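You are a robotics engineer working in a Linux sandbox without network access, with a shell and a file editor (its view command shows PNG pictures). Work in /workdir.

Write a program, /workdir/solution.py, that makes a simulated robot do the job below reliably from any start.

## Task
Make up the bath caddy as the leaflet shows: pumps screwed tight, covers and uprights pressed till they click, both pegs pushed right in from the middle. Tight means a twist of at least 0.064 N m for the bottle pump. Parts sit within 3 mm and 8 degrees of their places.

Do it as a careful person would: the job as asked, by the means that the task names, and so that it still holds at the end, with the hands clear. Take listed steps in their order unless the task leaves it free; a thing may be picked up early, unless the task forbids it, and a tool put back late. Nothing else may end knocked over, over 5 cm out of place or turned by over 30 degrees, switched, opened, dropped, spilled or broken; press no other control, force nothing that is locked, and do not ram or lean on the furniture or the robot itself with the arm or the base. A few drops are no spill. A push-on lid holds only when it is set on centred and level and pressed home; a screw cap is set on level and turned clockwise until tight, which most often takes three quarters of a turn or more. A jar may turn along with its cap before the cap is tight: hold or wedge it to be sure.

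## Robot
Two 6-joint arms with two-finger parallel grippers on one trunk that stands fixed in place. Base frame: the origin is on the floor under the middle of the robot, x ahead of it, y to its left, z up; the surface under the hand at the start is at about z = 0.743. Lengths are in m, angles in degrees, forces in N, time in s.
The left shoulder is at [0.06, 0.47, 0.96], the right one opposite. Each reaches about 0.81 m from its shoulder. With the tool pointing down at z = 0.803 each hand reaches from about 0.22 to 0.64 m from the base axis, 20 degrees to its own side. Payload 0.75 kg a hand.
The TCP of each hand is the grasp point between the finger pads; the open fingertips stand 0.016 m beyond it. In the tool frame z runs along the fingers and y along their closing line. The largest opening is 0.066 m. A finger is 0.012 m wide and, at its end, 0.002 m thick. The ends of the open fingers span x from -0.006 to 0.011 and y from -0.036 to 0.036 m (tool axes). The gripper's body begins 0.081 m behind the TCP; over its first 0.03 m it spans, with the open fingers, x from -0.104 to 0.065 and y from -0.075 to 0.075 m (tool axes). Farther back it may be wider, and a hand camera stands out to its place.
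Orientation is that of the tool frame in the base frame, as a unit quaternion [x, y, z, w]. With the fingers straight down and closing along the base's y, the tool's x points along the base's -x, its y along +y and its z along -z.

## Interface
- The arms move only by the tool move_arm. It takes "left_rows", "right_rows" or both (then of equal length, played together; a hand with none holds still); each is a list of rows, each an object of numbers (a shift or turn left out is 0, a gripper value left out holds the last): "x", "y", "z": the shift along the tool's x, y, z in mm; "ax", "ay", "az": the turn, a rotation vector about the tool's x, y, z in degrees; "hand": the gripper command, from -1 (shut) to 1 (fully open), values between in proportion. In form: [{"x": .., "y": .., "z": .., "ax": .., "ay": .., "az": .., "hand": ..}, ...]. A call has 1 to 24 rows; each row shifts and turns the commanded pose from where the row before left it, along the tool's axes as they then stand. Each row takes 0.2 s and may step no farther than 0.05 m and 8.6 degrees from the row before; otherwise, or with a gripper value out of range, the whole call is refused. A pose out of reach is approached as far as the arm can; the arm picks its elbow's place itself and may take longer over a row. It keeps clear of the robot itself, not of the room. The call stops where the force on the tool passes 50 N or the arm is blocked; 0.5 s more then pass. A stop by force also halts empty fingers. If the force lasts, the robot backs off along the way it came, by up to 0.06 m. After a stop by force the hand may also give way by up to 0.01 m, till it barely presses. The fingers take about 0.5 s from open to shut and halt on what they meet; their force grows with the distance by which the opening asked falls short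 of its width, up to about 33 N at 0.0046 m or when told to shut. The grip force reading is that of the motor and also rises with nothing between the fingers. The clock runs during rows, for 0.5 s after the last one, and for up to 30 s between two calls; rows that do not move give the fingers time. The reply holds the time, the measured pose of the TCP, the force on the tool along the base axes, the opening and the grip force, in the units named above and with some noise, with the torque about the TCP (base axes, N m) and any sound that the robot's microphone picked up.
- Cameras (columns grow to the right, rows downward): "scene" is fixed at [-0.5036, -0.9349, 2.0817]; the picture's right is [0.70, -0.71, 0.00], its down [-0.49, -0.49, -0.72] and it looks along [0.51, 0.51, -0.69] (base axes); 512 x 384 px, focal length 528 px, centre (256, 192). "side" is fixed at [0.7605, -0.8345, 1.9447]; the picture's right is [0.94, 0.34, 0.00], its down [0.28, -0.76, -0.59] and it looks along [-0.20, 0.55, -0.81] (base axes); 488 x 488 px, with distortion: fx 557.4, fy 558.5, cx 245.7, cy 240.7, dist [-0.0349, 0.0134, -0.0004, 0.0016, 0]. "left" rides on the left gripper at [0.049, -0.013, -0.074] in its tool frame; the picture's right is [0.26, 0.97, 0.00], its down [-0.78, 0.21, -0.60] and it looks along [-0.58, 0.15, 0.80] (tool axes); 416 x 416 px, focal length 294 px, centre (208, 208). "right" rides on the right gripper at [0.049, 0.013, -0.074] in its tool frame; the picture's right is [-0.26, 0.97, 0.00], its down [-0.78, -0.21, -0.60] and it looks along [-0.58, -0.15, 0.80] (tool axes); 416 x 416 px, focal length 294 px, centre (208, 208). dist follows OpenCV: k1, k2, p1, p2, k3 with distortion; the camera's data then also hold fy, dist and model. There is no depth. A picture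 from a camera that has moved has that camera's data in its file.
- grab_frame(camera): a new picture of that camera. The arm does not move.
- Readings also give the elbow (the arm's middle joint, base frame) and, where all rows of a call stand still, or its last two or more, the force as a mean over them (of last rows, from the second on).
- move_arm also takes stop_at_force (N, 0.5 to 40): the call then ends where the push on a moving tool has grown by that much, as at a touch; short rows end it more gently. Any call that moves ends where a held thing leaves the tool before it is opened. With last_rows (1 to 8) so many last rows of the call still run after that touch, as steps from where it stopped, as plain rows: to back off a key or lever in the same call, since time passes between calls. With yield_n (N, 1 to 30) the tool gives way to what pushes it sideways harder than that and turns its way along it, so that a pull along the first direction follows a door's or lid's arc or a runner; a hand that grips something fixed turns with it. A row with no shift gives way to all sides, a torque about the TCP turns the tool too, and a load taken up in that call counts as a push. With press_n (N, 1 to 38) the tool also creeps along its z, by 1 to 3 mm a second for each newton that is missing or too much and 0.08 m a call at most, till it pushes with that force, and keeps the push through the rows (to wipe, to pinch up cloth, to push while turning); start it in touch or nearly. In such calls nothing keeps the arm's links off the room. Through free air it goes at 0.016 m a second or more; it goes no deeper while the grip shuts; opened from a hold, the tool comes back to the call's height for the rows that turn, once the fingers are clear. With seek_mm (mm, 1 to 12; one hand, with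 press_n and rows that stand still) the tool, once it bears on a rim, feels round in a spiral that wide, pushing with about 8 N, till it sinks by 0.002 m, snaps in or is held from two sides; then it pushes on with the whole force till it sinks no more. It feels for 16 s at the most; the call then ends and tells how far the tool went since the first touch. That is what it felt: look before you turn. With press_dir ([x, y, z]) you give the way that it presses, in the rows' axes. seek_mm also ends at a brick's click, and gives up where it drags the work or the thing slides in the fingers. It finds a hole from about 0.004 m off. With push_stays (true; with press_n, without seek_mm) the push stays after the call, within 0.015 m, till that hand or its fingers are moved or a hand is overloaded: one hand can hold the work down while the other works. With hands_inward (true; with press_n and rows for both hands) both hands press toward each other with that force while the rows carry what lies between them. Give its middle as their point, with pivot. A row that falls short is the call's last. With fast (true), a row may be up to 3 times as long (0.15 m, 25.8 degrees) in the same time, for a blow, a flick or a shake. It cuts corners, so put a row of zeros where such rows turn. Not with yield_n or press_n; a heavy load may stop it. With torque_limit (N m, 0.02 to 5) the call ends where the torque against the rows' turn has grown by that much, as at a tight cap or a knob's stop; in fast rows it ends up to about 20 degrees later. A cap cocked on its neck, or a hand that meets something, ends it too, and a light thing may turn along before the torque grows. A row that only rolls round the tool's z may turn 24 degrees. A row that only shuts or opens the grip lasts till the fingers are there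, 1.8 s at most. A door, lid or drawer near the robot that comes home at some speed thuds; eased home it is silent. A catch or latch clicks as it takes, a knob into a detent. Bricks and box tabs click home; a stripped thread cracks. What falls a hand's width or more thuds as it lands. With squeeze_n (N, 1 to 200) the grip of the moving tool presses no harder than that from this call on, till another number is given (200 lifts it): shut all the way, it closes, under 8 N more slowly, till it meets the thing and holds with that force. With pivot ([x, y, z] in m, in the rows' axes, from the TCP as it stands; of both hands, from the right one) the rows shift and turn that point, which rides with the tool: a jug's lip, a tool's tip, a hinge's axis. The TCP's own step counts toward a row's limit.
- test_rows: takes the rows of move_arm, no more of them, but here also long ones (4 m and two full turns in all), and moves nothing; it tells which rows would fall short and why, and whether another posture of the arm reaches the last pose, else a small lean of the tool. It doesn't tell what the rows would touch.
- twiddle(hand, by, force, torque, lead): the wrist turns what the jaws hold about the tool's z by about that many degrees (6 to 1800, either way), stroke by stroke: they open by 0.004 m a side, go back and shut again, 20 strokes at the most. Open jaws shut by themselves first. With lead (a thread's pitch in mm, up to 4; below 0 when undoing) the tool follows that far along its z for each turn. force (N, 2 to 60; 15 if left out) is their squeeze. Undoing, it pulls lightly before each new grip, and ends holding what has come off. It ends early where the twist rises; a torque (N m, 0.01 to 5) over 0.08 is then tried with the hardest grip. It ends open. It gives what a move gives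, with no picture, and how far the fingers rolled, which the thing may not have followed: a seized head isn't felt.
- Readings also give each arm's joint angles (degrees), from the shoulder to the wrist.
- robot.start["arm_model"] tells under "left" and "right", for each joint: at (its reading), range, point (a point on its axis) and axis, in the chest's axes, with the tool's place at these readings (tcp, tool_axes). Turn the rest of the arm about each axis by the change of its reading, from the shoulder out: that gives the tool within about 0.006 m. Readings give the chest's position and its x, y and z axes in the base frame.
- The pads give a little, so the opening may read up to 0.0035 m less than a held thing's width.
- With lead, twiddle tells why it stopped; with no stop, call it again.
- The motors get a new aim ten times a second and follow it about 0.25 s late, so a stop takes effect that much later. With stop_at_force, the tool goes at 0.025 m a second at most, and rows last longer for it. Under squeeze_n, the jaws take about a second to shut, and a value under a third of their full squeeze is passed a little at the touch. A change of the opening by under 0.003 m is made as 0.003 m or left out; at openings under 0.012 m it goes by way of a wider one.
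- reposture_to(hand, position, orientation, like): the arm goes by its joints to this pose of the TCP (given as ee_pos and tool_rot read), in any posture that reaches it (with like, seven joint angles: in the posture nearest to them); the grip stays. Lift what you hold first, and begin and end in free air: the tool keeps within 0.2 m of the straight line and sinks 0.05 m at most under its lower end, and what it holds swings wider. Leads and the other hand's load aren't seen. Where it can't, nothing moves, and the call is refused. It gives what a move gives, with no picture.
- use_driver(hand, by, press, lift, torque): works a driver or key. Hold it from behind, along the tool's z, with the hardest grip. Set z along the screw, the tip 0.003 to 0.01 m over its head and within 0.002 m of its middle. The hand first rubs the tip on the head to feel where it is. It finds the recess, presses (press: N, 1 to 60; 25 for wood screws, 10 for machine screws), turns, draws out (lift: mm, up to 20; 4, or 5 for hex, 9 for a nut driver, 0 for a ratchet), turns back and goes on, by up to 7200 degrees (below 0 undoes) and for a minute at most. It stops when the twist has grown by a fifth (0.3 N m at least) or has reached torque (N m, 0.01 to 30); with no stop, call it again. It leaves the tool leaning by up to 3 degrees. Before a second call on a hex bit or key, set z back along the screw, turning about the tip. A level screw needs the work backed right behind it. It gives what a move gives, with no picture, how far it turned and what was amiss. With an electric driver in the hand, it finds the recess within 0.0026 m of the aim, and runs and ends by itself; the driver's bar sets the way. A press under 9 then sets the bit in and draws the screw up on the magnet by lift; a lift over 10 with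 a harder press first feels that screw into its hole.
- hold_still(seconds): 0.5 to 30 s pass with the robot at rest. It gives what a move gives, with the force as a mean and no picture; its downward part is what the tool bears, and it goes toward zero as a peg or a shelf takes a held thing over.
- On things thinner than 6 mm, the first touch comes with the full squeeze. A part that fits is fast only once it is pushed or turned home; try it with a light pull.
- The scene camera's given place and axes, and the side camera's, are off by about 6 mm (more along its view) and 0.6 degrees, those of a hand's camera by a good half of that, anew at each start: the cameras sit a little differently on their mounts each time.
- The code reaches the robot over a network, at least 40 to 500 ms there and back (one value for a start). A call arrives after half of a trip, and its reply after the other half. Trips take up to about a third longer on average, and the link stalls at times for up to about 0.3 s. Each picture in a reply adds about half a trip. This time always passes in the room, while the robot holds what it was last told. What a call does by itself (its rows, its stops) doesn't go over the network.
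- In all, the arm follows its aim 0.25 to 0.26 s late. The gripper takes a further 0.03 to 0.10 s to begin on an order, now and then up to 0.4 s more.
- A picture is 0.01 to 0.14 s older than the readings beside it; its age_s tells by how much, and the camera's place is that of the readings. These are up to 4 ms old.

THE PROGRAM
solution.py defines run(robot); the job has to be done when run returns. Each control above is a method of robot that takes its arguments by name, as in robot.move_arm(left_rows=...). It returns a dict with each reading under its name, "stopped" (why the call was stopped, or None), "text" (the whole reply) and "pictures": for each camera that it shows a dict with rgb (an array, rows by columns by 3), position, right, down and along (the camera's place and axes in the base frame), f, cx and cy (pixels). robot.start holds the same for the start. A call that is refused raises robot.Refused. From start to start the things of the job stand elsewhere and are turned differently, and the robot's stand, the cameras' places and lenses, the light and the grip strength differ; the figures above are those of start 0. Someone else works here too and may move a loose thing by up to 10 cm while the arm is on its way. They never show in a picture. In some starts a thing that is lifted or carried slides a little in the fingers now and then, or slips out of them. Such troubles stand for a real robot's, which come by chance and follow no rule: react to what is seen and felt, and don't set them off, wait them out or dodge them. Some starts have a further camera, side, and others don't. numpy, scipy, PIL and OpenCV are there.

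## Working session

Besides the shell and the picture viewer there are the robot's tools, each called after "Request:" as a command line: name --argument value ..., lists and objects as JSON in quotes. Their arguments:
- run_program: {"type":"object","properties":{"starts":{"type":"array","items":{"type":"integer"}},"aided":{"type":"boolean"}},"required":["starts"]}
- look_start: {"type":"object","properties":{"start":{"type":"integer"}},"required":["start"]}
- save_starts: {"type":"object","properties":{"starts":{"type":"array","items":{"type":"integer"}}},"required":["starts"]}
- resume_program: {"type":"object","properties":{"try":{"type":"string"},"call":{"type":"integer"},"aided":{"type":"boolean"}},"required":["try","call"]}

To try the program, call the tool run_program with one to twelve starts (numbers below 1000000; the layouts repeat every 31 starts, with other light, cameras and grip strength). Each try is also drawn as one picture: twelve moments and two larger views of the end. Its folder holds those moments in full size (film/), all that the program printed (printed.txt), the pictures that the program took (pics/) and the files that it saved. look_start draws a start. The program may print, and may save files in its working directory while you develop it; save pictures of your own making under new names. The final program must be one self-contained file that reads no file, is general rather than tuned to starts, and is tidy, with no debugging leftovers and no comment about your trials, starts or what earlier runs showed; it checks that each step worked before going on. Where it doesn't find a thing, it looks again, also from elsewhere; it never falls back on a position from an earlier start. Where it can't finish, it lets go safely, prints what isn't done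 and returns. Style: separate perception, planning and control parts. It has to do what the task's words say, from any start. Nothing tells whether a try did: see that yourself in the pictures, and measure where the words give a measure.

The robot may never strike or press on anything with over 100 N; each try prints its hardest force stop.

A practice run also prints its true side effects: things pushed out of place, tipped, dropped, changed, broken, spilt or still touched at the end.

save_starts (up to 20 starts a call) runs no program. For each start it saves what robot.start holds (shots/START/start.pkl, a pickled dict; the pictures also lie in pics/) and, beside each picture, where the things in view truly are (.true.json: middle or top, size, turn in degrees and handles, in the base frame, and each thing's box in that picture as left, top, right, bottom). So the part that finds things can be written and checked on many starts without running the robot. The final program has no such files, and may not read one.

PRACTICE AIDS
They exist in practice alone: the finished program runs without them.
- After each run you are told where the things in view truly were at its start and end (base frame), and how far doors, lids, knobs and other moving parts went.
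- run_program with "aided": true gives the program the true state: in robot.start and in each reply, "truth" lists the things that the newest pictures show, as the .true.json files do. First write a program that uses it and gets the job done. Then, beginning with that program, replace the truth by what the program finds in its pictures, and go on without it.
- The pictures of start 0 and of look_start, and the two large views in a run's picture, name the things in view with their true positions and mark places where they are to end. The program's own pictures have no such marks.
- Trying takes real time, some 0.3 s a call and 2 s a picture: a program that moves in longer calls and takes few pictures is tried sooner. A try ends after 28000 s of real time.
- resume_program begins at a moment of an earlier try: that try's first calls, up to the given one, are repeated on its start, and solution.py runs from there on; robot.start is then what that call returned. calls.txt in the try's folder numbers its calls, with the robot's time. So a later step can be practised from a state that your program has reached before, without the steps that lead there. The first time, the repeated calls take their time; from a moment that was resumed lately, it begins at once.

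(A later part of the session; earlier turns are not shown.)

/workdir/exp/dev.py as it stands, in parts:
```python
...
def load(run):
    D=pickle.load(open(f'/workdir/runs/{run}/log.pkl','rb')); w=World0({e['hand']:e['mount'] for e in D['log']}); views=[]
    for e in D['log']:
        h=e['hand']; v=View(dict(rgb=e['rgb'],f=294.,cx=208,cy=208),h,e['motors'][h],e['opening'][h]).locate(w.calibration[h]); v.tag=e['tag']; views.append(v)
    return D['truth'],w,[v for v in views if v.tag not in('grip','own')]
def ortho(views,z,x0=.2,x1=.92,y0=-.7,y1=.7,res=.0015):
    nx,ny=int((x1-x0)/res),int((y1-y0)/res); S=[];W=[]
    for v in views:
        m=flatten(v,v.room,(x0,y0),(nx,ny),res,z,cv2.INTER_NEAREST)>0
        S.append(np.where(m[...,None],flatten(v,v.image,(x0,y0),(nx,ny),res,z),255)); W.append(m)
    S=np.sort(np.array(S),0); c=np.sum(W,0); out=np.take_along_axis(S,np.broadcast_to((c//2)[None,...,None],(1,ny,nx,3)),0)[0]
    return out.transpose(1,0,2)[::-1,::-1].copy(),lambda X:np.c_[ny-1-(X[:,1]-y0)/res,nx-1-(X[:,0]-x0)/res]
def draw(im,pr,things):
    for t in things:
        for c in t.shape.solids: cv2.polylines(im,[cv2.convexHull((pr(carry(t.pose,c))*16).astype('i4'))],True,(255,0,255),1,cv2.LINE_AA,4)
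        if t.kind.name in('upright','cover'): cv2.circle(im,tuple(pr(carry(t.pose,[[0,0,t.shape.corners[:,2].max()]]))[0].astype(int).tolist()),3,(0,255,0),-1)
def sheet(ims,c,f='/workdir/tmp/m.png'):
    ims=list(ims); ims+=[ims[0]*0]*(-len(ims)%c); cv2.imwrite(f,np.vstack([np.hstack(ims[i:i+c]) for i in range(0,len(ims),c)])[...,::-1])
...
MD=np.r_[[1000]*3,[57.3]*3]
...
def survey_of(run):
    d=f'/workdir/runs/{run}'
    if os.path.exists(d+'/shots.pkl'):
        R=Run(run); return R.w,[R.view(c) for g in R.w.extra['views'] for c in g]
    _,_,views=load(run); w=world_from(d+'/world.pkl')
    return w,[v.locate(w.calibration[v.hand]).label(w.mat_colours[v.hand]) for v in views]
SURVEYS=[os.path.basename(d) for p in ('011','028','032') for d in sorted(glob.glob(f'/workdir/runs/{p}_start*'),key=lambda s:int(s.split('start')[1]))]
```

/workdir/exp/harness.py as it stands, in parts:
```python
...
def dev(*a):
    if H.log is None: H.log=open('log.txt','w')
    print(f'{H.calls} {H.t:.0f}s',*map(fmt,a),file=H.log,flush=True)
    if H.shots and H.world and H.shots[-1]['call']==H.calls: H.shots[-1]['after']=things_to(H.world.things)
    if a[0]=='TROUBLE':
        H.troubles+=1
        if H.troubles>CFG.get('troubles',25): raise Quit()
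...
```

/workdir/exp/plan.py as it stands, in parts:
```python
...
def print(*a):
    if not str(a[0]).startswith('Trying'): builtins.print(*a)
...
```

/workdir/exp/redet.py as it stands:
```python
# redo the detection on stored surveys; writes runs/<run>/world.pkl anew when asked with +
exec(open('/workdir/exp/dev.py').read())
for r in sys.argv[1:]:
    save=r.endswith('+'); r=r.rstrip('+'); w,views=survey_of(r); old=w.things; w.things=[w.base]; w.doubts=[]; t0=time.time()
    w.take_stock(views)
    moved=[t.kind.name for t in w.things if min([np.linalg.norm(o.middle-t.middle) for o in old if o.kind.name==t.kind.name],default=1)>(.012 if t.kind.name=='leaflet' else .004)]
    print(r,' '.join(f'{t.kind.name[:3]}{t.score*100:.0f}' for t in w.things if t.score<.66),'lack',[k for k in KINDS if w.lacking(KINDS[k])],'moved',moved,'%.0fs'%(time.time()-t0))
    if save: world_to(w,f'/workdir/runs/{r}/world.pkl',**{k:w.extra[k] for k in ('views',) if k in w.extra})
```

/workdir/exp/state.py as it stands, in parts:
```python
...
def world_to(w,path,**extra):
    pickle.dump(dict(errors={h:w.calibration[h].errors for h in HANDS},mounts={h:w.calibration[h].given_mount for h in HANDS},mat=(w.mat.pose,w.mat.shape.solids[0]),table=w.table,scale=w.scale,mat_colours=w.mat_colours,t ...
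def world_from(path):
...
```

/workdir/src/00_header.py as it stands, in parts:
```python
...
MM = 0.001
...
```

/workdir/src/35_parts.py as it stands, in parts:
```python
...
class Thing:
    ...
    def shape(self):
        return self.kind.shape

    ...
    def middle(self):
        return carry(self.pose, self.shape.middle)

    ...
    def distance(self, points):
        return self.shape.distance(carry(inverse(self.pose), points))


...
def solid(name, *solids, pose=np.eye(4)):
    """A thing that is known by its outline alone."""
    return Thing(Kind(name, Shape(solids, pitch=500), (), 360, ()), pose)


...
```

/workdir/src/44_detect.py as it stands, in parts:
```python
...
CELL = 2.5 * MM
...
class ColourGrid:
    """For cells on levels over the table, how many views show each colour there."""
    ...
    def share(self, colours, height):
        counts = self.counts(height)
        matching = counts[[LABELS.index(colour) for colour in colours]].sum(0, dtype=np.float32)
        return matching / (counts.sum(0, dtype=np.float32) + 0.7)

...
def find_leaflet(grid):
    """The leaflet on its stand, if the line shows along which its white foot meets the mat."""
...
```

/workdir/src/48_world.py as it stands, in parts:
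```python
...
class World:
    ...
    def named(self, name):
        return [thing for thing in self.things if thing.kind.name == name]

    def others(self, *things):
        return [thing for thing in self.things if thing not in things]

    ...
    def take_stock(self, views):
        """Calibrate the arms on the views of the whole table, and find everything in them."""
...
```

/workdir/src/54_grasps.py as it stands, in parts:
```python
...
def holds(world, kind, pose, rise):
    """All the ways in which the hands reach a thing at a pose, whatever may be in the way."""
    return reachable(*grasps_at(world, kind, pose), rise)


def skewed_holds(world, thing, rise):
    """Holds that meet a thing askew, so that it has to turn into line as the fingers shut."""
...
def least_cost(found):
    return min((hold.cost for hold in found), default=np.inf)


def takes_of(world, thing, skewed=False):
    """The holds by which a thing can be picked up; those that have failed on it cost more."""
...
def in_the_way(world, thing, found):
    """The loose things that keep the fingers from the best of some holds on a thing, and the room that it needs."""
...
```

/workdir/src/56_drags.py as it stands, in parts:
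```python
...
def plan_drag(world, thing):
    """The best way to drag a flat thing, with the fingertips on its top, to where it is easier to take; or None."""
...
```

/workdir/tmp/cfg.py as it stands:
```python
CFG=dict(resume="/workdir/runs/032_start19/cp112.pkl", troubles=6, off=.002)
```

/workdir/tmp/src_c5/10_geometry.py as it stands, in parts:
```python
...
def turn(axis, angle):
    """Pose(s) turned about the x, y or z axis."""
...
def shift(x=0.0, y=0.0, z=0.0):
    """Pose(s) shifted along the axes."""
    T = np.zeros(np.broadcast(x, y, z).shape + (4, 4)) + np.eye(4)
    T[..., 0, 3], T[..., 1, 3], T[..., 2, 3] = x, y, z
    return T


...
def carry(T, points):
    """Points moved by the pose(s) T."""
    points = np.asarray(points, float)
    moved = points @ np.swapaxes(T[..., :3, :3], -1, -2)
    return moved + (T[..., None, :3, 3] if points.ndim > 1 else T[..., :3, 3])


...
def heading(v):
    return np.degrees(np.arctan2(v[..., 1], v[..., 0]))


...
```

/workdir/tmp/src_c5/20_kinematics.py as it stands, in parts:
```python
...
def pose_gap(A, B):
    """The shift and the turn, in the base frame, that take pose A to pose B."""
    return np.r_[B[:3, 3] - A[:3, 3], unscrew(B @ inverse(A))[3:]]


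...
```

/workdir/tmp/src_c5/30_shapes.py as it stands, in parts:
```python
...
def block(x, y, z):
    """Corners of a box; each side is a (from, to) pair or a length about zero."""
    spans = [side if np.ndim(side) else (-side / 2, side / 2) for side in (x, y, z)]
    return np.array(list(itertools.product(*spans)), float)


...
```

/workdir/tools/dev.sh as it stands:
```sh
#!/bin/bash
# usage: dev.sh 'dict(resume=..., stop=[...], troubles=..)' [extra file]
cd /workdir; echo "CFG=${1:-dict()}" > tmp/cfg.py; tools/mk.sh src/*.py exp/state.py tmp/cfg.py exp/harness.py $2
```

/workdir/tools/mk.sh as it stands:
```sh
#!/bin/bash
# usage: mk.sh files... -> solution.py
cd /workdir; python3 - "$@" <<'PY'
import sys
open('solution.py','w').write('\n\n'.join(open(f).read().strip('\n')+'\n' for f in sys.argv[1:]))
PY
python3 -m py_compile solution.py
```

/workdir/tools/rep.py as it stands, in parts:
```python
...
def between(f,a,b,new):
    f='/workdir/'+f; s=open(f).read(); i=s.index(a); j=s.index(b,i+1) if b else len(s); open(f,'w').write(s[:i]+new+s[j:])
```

```bash
cd /workdir && export OMP_NUM_THREADS=1 && cat exp/map.py | head -30; cat > tmp/t.py <<'E'
exec(open('/workdir/exp/dev.py').read())
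ims=[]
for r in ['032_start19','028_start16']:
    w,views=survey_of(r); w.things=[w.base]; w.take_stock(views)
    im,pr=ortho(views,w.table+.012,res=.002); draw(im,pr,w.things); ims.append(im)
    world_to(w,f'/workdir/runs/{r}/world.pkl',views=w.extra['views'])
sheet(ims,1)
E
python tmp/t.py
```

```text
def plan_map(w,hi=(),extra=(),res=.002,y0=-.72,y1=.1):
    im=np.full((int(.8/res),int((y1-y0)/res),3),255,np.uint8); pr=lambda P:np.c_[(y1-P[:,1])/res,(.95-P[:,0])/res].round().astype(np.int32)
    cv2.polylines(im,[cv2.convexHull(pr(w.mat.corners))],1,(150,150,255))
    for h in HANDS:
        for r in (.6,.7,.8): cv2.circle(im,tuple(pr(shoulder(h)[None])[0].tolist()),int(r/res),(200,200,200))
    for t in list(w.things)+list(extra):
        for s in t.shape.solids:
            cv2.polylines(im,[cv2.convexHull(pr(carry(t.pose,s)))],1,(0,160,0) if t in extra else (255,0,0) if t in hi else (0,0,0) if t.kind.pinches else (0,0,255))
        if t.kind.pinches and not t.place: cv2.putText(im,t.kind.name[:3]+'%d'%((t.corners[:,2].max()-w.table)*1000),tuple(pr(t.middle[None])[0].tolist()),0,.33,(120,60,0))
    return im
```

View /workdir/tmp/m.png

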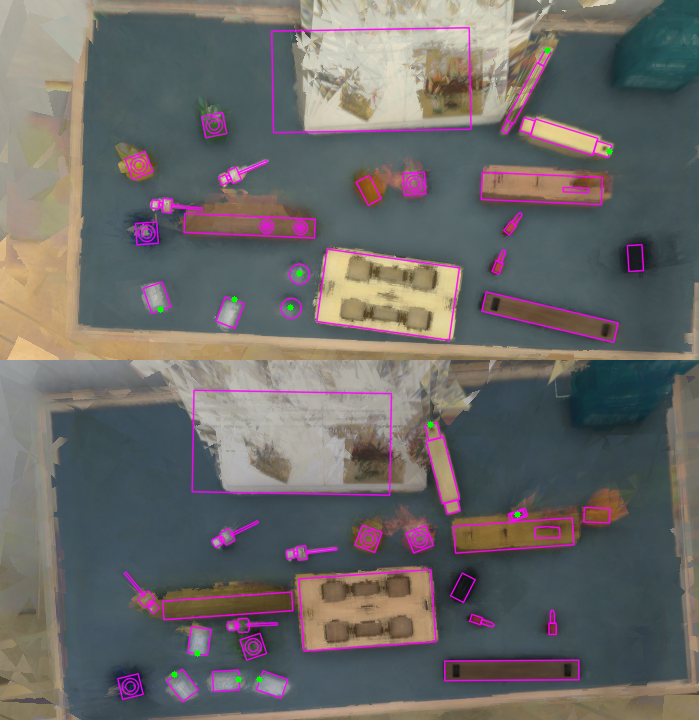

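```bash
cd /workdir && export OMP_NUM_THREADS=1 && tools/ed <<'E'
between('src/44_detect.py','def find_leaflet(grid):','def resting_pose','''def find_leaflet(grid):
    """The leaflet on its stand: its white foot meets the mat along a line, and no mat shows behind that."""
    mat = grid.share(["mat"], 9 * MM)
    paper = grid.share(["white", "wood"], 9 * MM) - mat
    paper[:, :int((0.55 - grid.corner[0]) / CELL)] = 0
    cells = (np.stack(np.meshgrid(np.arange(101), np.arange(221), 0), -1)[:, :, 0] - [50, 110, 0]) * CELL
    best, leaflet = 0.35, []
    for yaw, width in itertools.product(range(-18, 19), np.arange(0.39, 0.46, 0.015)):
        back, along, _ = np.moveaxis(carry(turn("z", -yaw), cells), -1, 0)
        behind = (back > 0) & (back < 0.11) & (np.abs(along) < width / 2)
        foot = np.where(behind, 1, -1) * (np.abs(back) < 0.02) * (np.abs(along) < 0.26)
        scores = sum(cv2.matchTemplate(layer, np.float32(pattern / np.abs(pattern).sum()), cv2.TM_CCORR)
                     for layer, pattern in ((paper, foot), (-mat, behind)))
        _, score, _, corner = cv2.minMaxLoc(scores)
        if score > best:
            best, pose = score, shift(*(np.add(corner, (50, 110)) * CELL + grid.corner), grid.table) @ turn("z", yaw)
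            board = np.vstack([block((-3, 200), width / MM + 15, (0, 1)), block((165, 200), width / MM + 15, (329, 330))])
            leaflet = [(board, pose)]
    find_leaflet.best = best #DEV
    return [solid("leaflet", board, pose=pose) for board, pose in leaflet]


''')
E
cat > tmp/t.py <<'E'
exec(open('/workdir/exp/dev.py').read())
for r in SURVEYS[int(sys.argv[1])::2]:
    w,views=survey_of(r); g=ColourGrid(views,w.table,[w.base]); L=find_leaflet(g)
    im,pr=ortho(views,w.table+.009,x0=.55,x1=.85,y0=-.45,y1=.45,res=.0035); draw(im,pr,L); cv2.putText(im,r[9:]+' %.2f'%find_leaflet.best,(2,80),0,.4,(255,255,0)); np.save(f'tmp/lf_{int(r[9:]):02d}.npy',im)
E
python tmp/t.py 0 & python tmp/t.py 1; wait; python - <<'E'
exec(open('/workdir/exp/dev.py').read())
sheet([np.load(f) for f in sorted(glob.glob('tmp/lf_*.npy'))],5)
E
```

```text
(no output)
```

View /workdir/tmp/m.png

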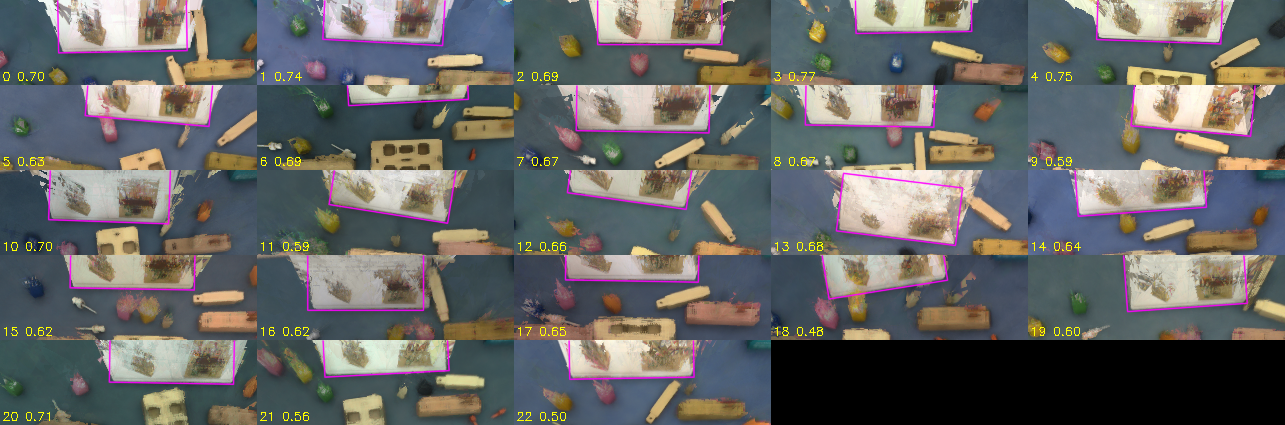

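```bash
cd /workdir && export OMP_NUM_THREADS=1 && (python exp/redet.py 032_start19+ 032_start18+ & python exp/redet.py 028_start16+ 032_start22+; wait); cat > tmp/t.py <<'E'
exec(open('/workdir/exp/dev.py').read())
w=world_from('/workdir/runs/032_start19/world.pkl')
t=max(w.named('upright'),key=lambda t:t.middle[0]); print(t.middle,heading(t.pose[:,2]),least_cost(takes_of(w,t)),least_cost(takes_of(w,t,True)))
for o in w.others(t):
    d=o.distance(carry(t.pose,t.shape.skin)).min()
    if d<.04: print(o.kind.name,d)
d=plan_drag(w,t); print(d and (d.hold.hand,len(d.tools),pose_gap(t.pose,d.outcome)*MD))
f=holds(w,t.kind,t.pose,.05); print(len(f),least_cost(f)); f=skewed_holds(w,t,.05); print(len(f),least_cost(f)); print([x.kind.name for x in in_the_way(w,t,f)[0]])
w.things=[x for x in w.things if x.kind.name!='upright' or x is t]
print(least_cost(takes_of(w,t)),least_cost(takes_of(w,t,True))); d=plan_drag(w,t); print(d and (d.hold.hand,len(d.tools),pose_gap(t.pose,d.outcome)*MD))
E
python tmp/t.py
```

```text
028_start16 lea0 gre66 blu64 upr65 tok38 lack [] moved ['leaflet'] 27s
032_start22 lea0 gre65 blu53 pum50 lack [] moved [] 28s
032_start19 lea0 blu65 bla61 cov62 cov52 lack [] moved ['leaflet'] 29s
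032_start18 lea0 gre61 blu59 cov60 lack [] moved ['token'] 26s
[ 0.74 -0.36  0.76] -28.34400484477899 6.123015634706166 7.123015634706167
leaflet 0.009415644823933977
upright 0.01093132752906037
('right', 4, array([-24.,   0.,   0.,   0.,   0.,   0.]))
23 2.54793560717469
611 3.5479356071746895
[]
6.123015634706166 7.123015634706167
('right', 10, array([-72., -72.,   0.,   0.,   0.,   0.]))
```

```bash
cd /workdir && tools/dev.sh 'dict(troubles=12)'
```

```text
(no output)
```

Request:
run_program --starts '[23,24,25,26,27,28]'

```text
start 23: the program ran to its end; ended at 3534 s after 1603 calls; force stops 0; side effects: none; picture: runs/036_start23/film.png
truly, at the start (base frame, m): caddy base middle [0.494, 0.047, 0.745], turned 159.0 degrees; blue refill bottle middle [0.341, 0.329, 0.774], turned -59.0 degrees; pink refill bottle middle [0.306, 0.186, 0.774], turned 86.0 degrees; green refill bottle middle [0.509, 0.498, 0.774], turned -178.0 degrees; yellow refill bottle middle [0.685, 0.355, 0.774], turned -137.0 degrees; orange wrapped soap middle [0.477, -0.274, 0.761], turned -145.0 degrees; black wrapped soap middle [0.313, -0.172, 0.761], turned 87.0 degrees; wooden bath token middle [0.561, -0.335, 0.769], turned -93.0 degrees; caddy handle middle [0.374, -0.222, 0.738], turned -95.0 degrees; locking peg middle [0.302, -0.418, 0.74], turned -75.0 degrees; locking peg middle [0.514, -0.436, 0.74], turned -3.0 degrees; bottle pump middle [0.642, 0.486, 0.75], turned 110.0 degrees; clear pump cover middle [0.377, 0.215, 0.75], turned 116.0 degrees; bottle pump middle [0.616, 0.263, 0.75], turned -108.0 degrees; clear pump cover middle [0.305, 0.242, 0.756], turned -94.0 degrees; bottle pump middle [0.45, 0.334, 0.744], turned 177.0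 degrees
truly, at the end (base frame, m): caddy base middle [0.399, -0.024, 0.745], turned 65.0 degrees; blue refill bottle middle [0.457, 0.014, 0.78], turned 65.0 degrees; pink refill bottle middle [0.407, -0.094, 0.78], turned 65.0 degrees; green refill bottle middle [0.392, 0.046, 0.78], turned 65.0 degrees; yellow refill bottle middle [0.34, -0.063, 0.78], turned 154.0 degrees; orange wrapped soap middle [0.432, -0.039, 0.767], turned 65.0 degrees; black wrapped soap middle [0.366, -0.008, 0.767], turned -115.0 degrees; wooden bath token middle [0.399, -0.023, 0.771], turned -115.0 degrees; caddy handle middle [0.389, -0.323, 0.738], turned 78.0 degrees; locking peg middle [0.302, -0.418, 0.74], turned -75.0 degrees; locking peg middle [0.514, -0.436, 0.74], turned -3.0 degrees; bottle pump middle [0.407, -0.094, 0.8], turned 151.0 degrees; clear pump cover middle [0.457, 0.014, 0.828], turned 67.0 degrees; bottle pump middle [0.457, 0.014, 0.8], turned 61.0 degrees; clear pump cover middle [0.392, 0.046, 0.828], turned 31.0 degrees; bottle pump middle [0.392, 0.046, 0.8], turned 120.0 degrees
done 16 of 20; troubles 13 cpu 415

start 24: the program ran to its end; ended at 2431 s after 1083 calls; force stops 1, the hardest at 59 N; side effects: none; picture: runs/036_start24/film.png
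truly, at the start (base frame, m): caddy base middle [0.414, 0.049, 0.763], turned -177.0 degrees; blue refill bottle middle [0.685, 0.299, 0.795], turned 33.0 degrees; pink refill bottle middle [0.347, 0.187, 0.795], turned 97.0 degrees; green refill bottle middle [0.599, 0.442, 0.795], turned -32.0 degrees; yellow refill bottle middle [0.599, 0.333, 0.795], turned 7.0 degrees; orange wrapped soap middle [0.611, 0.007, 0.78], turned -26.0 degrees; black wrapped soap middle [0.74, -0.347, 0.78], turned -36.0 degrees; wooden bath token middle [0.544, -0.361, 0.789], turned -94.0 degrees; caddy handle middle [0.336, -0.234, 0.755], turned -103.0 degrees; locking peg middle [0.402, -0.401, 0.758], turned -84.0 degrees; locking peg middle [0.45, -0.36, 0.758], turned -70.0 degrees; bottle pump middle [0.491, 0.395, 0.807], turned -94.0 degrees; clear pump cover middle [0.423, 0.187, 0.769], turned 2.0 degrees; bottle pump middle [0.465, 0.34, 0.806], turned -28.0 degrees; clear pump cover middle [0.311, 0.277, 0.769], turned -168.0 degrees; bottle pump middle [0.452, 0.285, 0.762], turned -11.0 degrees
truly, at the end (base frame, m): caddy base middle [0.383, 0.003, 0.763], turned -91.0 degrees; blue refill bottle middle [0.341, -0.062, 0.801], turned -91.0 degrees; pink refill bottle middle [0.345, 0.068, 0.801], turned -91.0 degrees; green refill bottle middle [0.422, -0.063, 0.801], turned -91.0 degrees; yellow refill bottle middle [0.425, 0.067, 0.801], turned -1.0 degrees; orange wrapped soap middle [0.344, 0.003, 0.787], turned -91.0 degrees; black wrapped soap middle [0.423, 0.001, 0.787], turned -91.0 degrees; wooden bath token middle [0.384, 0.003, 0.792], turned 89.0 degrees; caddy handle middle [0.383, 0.003, 0.916], turned 89.0 degrees; locking peg middle [0.386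, 0.112, 0.931], turned 89.0 degrees; locking peg middle [0.381, -0.106, 0.931], turned -91.0 degrees; bottle pump middle [0.341, -0.062, 0.823], turned -109.0 degrees; clear pump cover middle [0.425, 0.067, 0.854], turned 115.0 degrees; bottle pump middle [0.345, 0.068, 0.823], turned 12.0 degrees; clear pump cover middle [0.345, 0.068, 0.854], turned 58.0 degrees; bottle pump middle [0.425, 0.067, 0.823], turned 43.0 degrees
done 20 of 20; troubles 4 cpu 200

start 25: the program ran to its end; ended at 2403 s after 1136 calls; force stops 5, the hardest at 73 N; side effects: none; picture: runs/036_start25/film.png
truly, at the start (base frame, m): caddy base middle [0.443, 0.102, 0.754], turned -88.0 degrees; blue refill bottle middle [0.649, 0.271, 0.786], turned -20.0 degrees; pink refill bottle middle [0.556, 0.304, 0.786], turned 115.0 degrees; green refill bottle middle [0.305, 0.422, 0.786], turned 64.0 degrees; yellow refill bottle middle [0.291, 0.31, 0.786], turned 101.0 degrees; orange wrapped soap middle [0.749, -0.216, 0.771], turned -35.0 degrees; black wrapped soap middle [0.593, 0.162, 0.771], turned 142.0 degrees; wooden bath token middle [0.581, -0.254, 0.78], turned -89.0 degrees; caddy handle middle [0.338, -0.237, 0.746], turned -114.0 degrees; locking peg middle [0.588, -0.347, 0.749], turned -141.0 degrees; locking peg middle [0.472, -0.29, 0.749], turned 90.0 degrees; bottle pump middle [0.506, 0.469, 0.754], turned 170.0 degrees; clear pump cover middle [0.321, 0.093, 0.76], turned 108.0 degrees; bottle pump middle [0.44, 0.451, 0.754], turned -8.0 degrees; clear pump cover middle [0.365, 0.301, 0.767], turned -91.0 degrees; bottle pump middle [0.473, 0.359, 0.798], turned -89.0 degrees
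truly, at the end (base frame, m): caddy base middle [0.432, 0.044, 0.754], turned -108.0 degrees; blue refill bottle middle [0.49, 0.095, 0.792], turned -107.0 degrees; pink refill bottle middle [0.451, -0.032, 0.792], turned -108.0 degrees; green refill bottle middle [0.414, 0.118, 0.792], turned 162.0 degrees; yellow refill bottle middle [0.373, -0.007, 0.792], turned -107.0 degrees; orange wrapped soap middle [0.471, 0.032, 0.778], turned 72.0 degrees; black wrapped soap middle [0.394, 0.056, 0.778], turned 72.0 degrees; wooden bath token middle [0.432, 0.044, 0.783], turned -108.0 degrees; caddy handle middle [0.338, -0.237, 0.746], turned -114.0 degrees; locking peg middle [0.588, -0.347, 0.749], turned -141.0 degrees; locking peg middle [0.472, -0.29, 0.749], turned 90.0 degrees; bottle pump middle [0.414, 0.118, 0.814], turned -42.0 degrees; clear pump cover middle [0.373, -0.007, 0.845], turned -104.0 degrees; bottle pump middle [0.373, -0.007, 0.814], turned -39.0 degrees; clear pump cover middle [0.49, 0.095, 0.845], turned 43.0 degrees; bottle pump middle [0.49, 0.095, 0.814], turned 46.0 degrees
done 16 of 20; troubles 13 cpu 250

start 26: the program ran to its end; ended at 2107 s after 1061 calls; force stops 0; side effects: none; picture: runs/036_start26/film.png
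truly, at the start (base frame, m): caddy base middle [0.5, -0.032, 0.746], turned -58.0 degrees; blue refill bottle middle [0.307, 0.466, 0.774], turned -20.0 degrees; pink refill bottle middle [0.629, 0.492, 0.774], turned 65.0 degrees; green refill bottle middle [0.408, 0.51, 0.774], turned 54.0 degrees; yellow refill bottle middle [0.688, 0.309, 0.774], turned 147.0 degrees; orange wrapped soap middle [0.457, -0.292, 0.761], turned 116.0 degrees; black wrapped soap middle [0.335, -0.109, 0.761], turned 94.0 degrees; wooden bath token middle [0.612, -0.344, 0.769], turned -85.0 degrees; caddy handle middle [0.377, -0.341, 0.739], turned -72.0 degrees; locking peg middle [0.515, -0.408, 0.741], turned -145.0 degrees; locking peg middle [0.693, -0.456, 0.741], turned -22.0 degrees; bottle pump middle [0.497, 0.365, 0.746], turned 151.0 degrees; clear pump cover middle [0.349, 0.173, 0.751], turned 12.0 degrees; bottle pump middle [0.459, 0.317, 0.785], turned -85.0 degrees; clear pump cover middle [0.268, 0.292, 0.751], turned 123.0 degrees; bottle pump middle [0.414, 0.311, 0.745], turned 170.0 degrees
truly, at the end (base frame, m): caddy base middle [0.418, -0.035, 0.746], turned -58.0 degrees; blue refill bottle middle [0.417, 0.033, 0.78], turned -58.0 degrees; pink refill bottle middle [0.479, -0.065, 0.78], turned -59.0 degrees; green refill bottle middle [0.358, -0.005, 0.78], turned 31.0 degrees; yellow refill bottle middle [0.419, -0.103, 0.78], turned 122.0 degrees; orange wrapped soap middle [0.449, -0.016, 0.767], turned -58.0 degrees; black wrapped soap middle [0.388, -0.054, 0.767], turned 122.0 degrees; wooden bath token middle [0.418, -0.035, 0.771], turned 122.0 degrees; caddy handle middle [0.418, -0.035, 0.882], turned 122.0 degrees; locking peg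 middle [0.368, 0.047, 0.895], turned 122.0 degrees; locking peg middle [0.47, -0.117, 0.895], turned -58.0 degrees; bottle pump middle [0.358, -0.005, 0.799], turned -92.0 degrees; clear pump cover middle [0.417, 0.033, 0.826], turned -162.0 degrees; bottle pump middle [0.479, -0.065, 0.799], turned -146.0 degrees; clear pump cover middle [0.358, -0.005, 0.826], turned -100.0 degrees; bottle pump middle [0.419, -0.103, 0.799], turned -94.0 degrees
done 20 of 20; troubles 4 cpu 178

start 27: the program ran to its end; ended at 2344 s after 1132 calls; force stops 0; side effects: none; picture: runs/036_start27/film.png
truly, at the start (base frame, m): caddy base middle [0.509, 0.007, 0.754], turned -9.0 degrees; blue refill bottle middle [0.507, 0.508, 0.786], turned -175.0 degrees; pink refill bottle middle [0.337, 0.132, 0.786], turned -108.0 degrees; green refill bottle middle [0.643, 0.264, 0.786], turned 13.0 degrees; yellow refill bottle middle [0.598, 0.16, 0.786], turned 108.0 degrees; orange wrapped soap middle [0.309, 0.008, 0.771], turned 39.0 degrees; black wrapped soap middle [0.32, -0.139, 0.771], turned 138.0 degrees; wooden bath token middle [0.543, -0.409, 0.78], turned -97.0 degrees; caddy handle middle [0.386, -0.26, 0.745], turned -14.0 degrees; locking peg middle [0.469, -0.514, 0.748], turned 70.0 degrees; locking peg middle [0.381, -0.427, 0.748], turned -132.0 degrees; bottle pump middle [0.494, 0.428, 0.759], turned -161.0 degrees; clear pump cover middle [0.405, 0.14, 0.766], turned -88.0 degrees; bottle pump middle [0.521, 0.283, 0.798], turned -97.0 degrees; clear pump cover middle [0.369, 0.259, 0.766], turned -62.0 degrees; bottle pump middle [0.467, 0.17, 0.753], turned -12.0 degrees
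truly, at the end (base frame, m): caddy base middle [0.411, -0.049, 0.754], turned -65.0 degrees; blue refill bottle middle [0.419, 0.028, 0.793], turned 116.0 degrees; pink refill bottle middle [0.476, -0.092, 0.793], turned -65.0 degrees; green refill bottle middle [0.344, -0.007, 0.793], turned -64.0 degrees; yellow refill bottle middle [0.403, -0.127, 0.793], turned 115.0 degrees; orange wrapped soap middle [0.448, -0.032, 0.778], turned -65.0 degrees; black wrapped soap middle [0.373, -0.067, 0.778], turned -64.0 degrees; wooden bath token middle [0.41, -0.05, 0.783], turned -64.0 degrees; caddy handle middle [0.411, -0.049, 0.911], turned -65.0 degrees; locking peg middle [0.364, 0.052, 0.926], turned 116.0 degrees; locking peg middle [0.459, -0.15, 0.926], turned -65.0 degrees; bottle pump middle [0.419, 0.028, 0.815], turned 29.0 degrees; clear pump cover middle [0.419, 0.028, 0.846], turned 120.0 degrees; bottle pump middle [0.476, -0.092, 0.815], turned -71.0 degrees; clear pump cover middle [0.344, -0.007, 0.846], turned -5.0 degrees; bottle pump middle [0.403, -0.127, 0.815], turned 65.0 degrees
done 20 of 20; troubles 2 cpu 176

start 28: the program ran to its end; ended at 2693 s after 1142 calls; force stops 0; side effects: none; picture: runs/036_start28/film.png
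truly, at the start (base frame, m): caddy base middle [0.479, -0.004, 0.763], turned -96.0 degrees; blue refill bottle middle [0.339, 0.237, 0.794], turned -170.0 degrees; pink refill bottle middle [0.668, 0.282, 0.794], turned 137.0 degrees; green refill bottle middle [0.344, 0.358, 0.794], turned -14.0 degrees; yellow refill bottle middle [0.676, 0.369, 0.794], turned -164.0 degrees; orange wrapped soap middle [0.315, 0.003, 0.779], turned 168.0 degrees; black wrapped soap middle [0.628, -0.349, 0.779], turned 178.0 degrees; wooden bath token middle [0.576, -0.333, 0.788], turned -94.0 degrees; caddy handle middle [0.36, -0.281, 0.754], turned 118.0 degrees; locking peg middle [0.488, -0.365, 0.757], turned 176.0 degrees; locking peg middle [0.49, -0.245, 0.757], turned 166.0 degrees; bottle pump middle [0.535, 0.525, 0.762], turned 26.0 degrees; clear pump cover middle [0.355, 0.126, 0.768], turned -110.0 degrees; bottle pump middle [0.475, 0.374, 0.762], turned 174.0 degrees; clear pump cover middle [0.46, 0.188, 0.775], turned -69.0 degrees; bottle pump middle [0.562, 0.293, 0.768], turned -73.0 degrees
truly, at the end (base frame, m): caddy base middle [0.399, -0.138, 0.763], turned -111.0 degrees; blue refill bottle middle [0.459, -0.092, 0.8], turned 68.0 degrees; pink refill bottle middle [0.412, -0.212, 0.8], turned 69.0 degrees; green refill bottle middle [0.385, -0.064, 0.8], turned 69.0 degrees; yellow refill bottle middle [0.34, -0.183, 0.8], turned 159.0 degrees; orange wrapped soap middle [0.436, -0.152, 0.786], turned -111.0 degrees; black wrapped soap middle [0.363, -0.124, 0.786], turned -112.0 degrees; wooden bath token middle [0.399, -0.138, 0.791], turned 69.0 degrees; caddy handle middle [0.399, -0.138, 0.913], turned 69.0 degrees; locking peg middle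 [0.439, -0.039, 0.928], turned 69.0 degrees; locking peg middle [0.36, -0.237, 0.928], turned -111.0 degrees; bottle pump middle [0.459, -0.092, 0.821], turned -149.0 degrees; clear pump cover middle [0.412, -0.212, 0.851], turned -56.0 degrees; bottle pump middle [0.385, -0.064, 0.821], turned 177.0 degrees; clear pump cover middle [0.459, -0.092, 0.851], turned -166.0 degrees; bottle pump middle [0.34, -0.183, 0.821], turned -154.0 degrees
done 20 of 20; troubles 3 cpu 190
```

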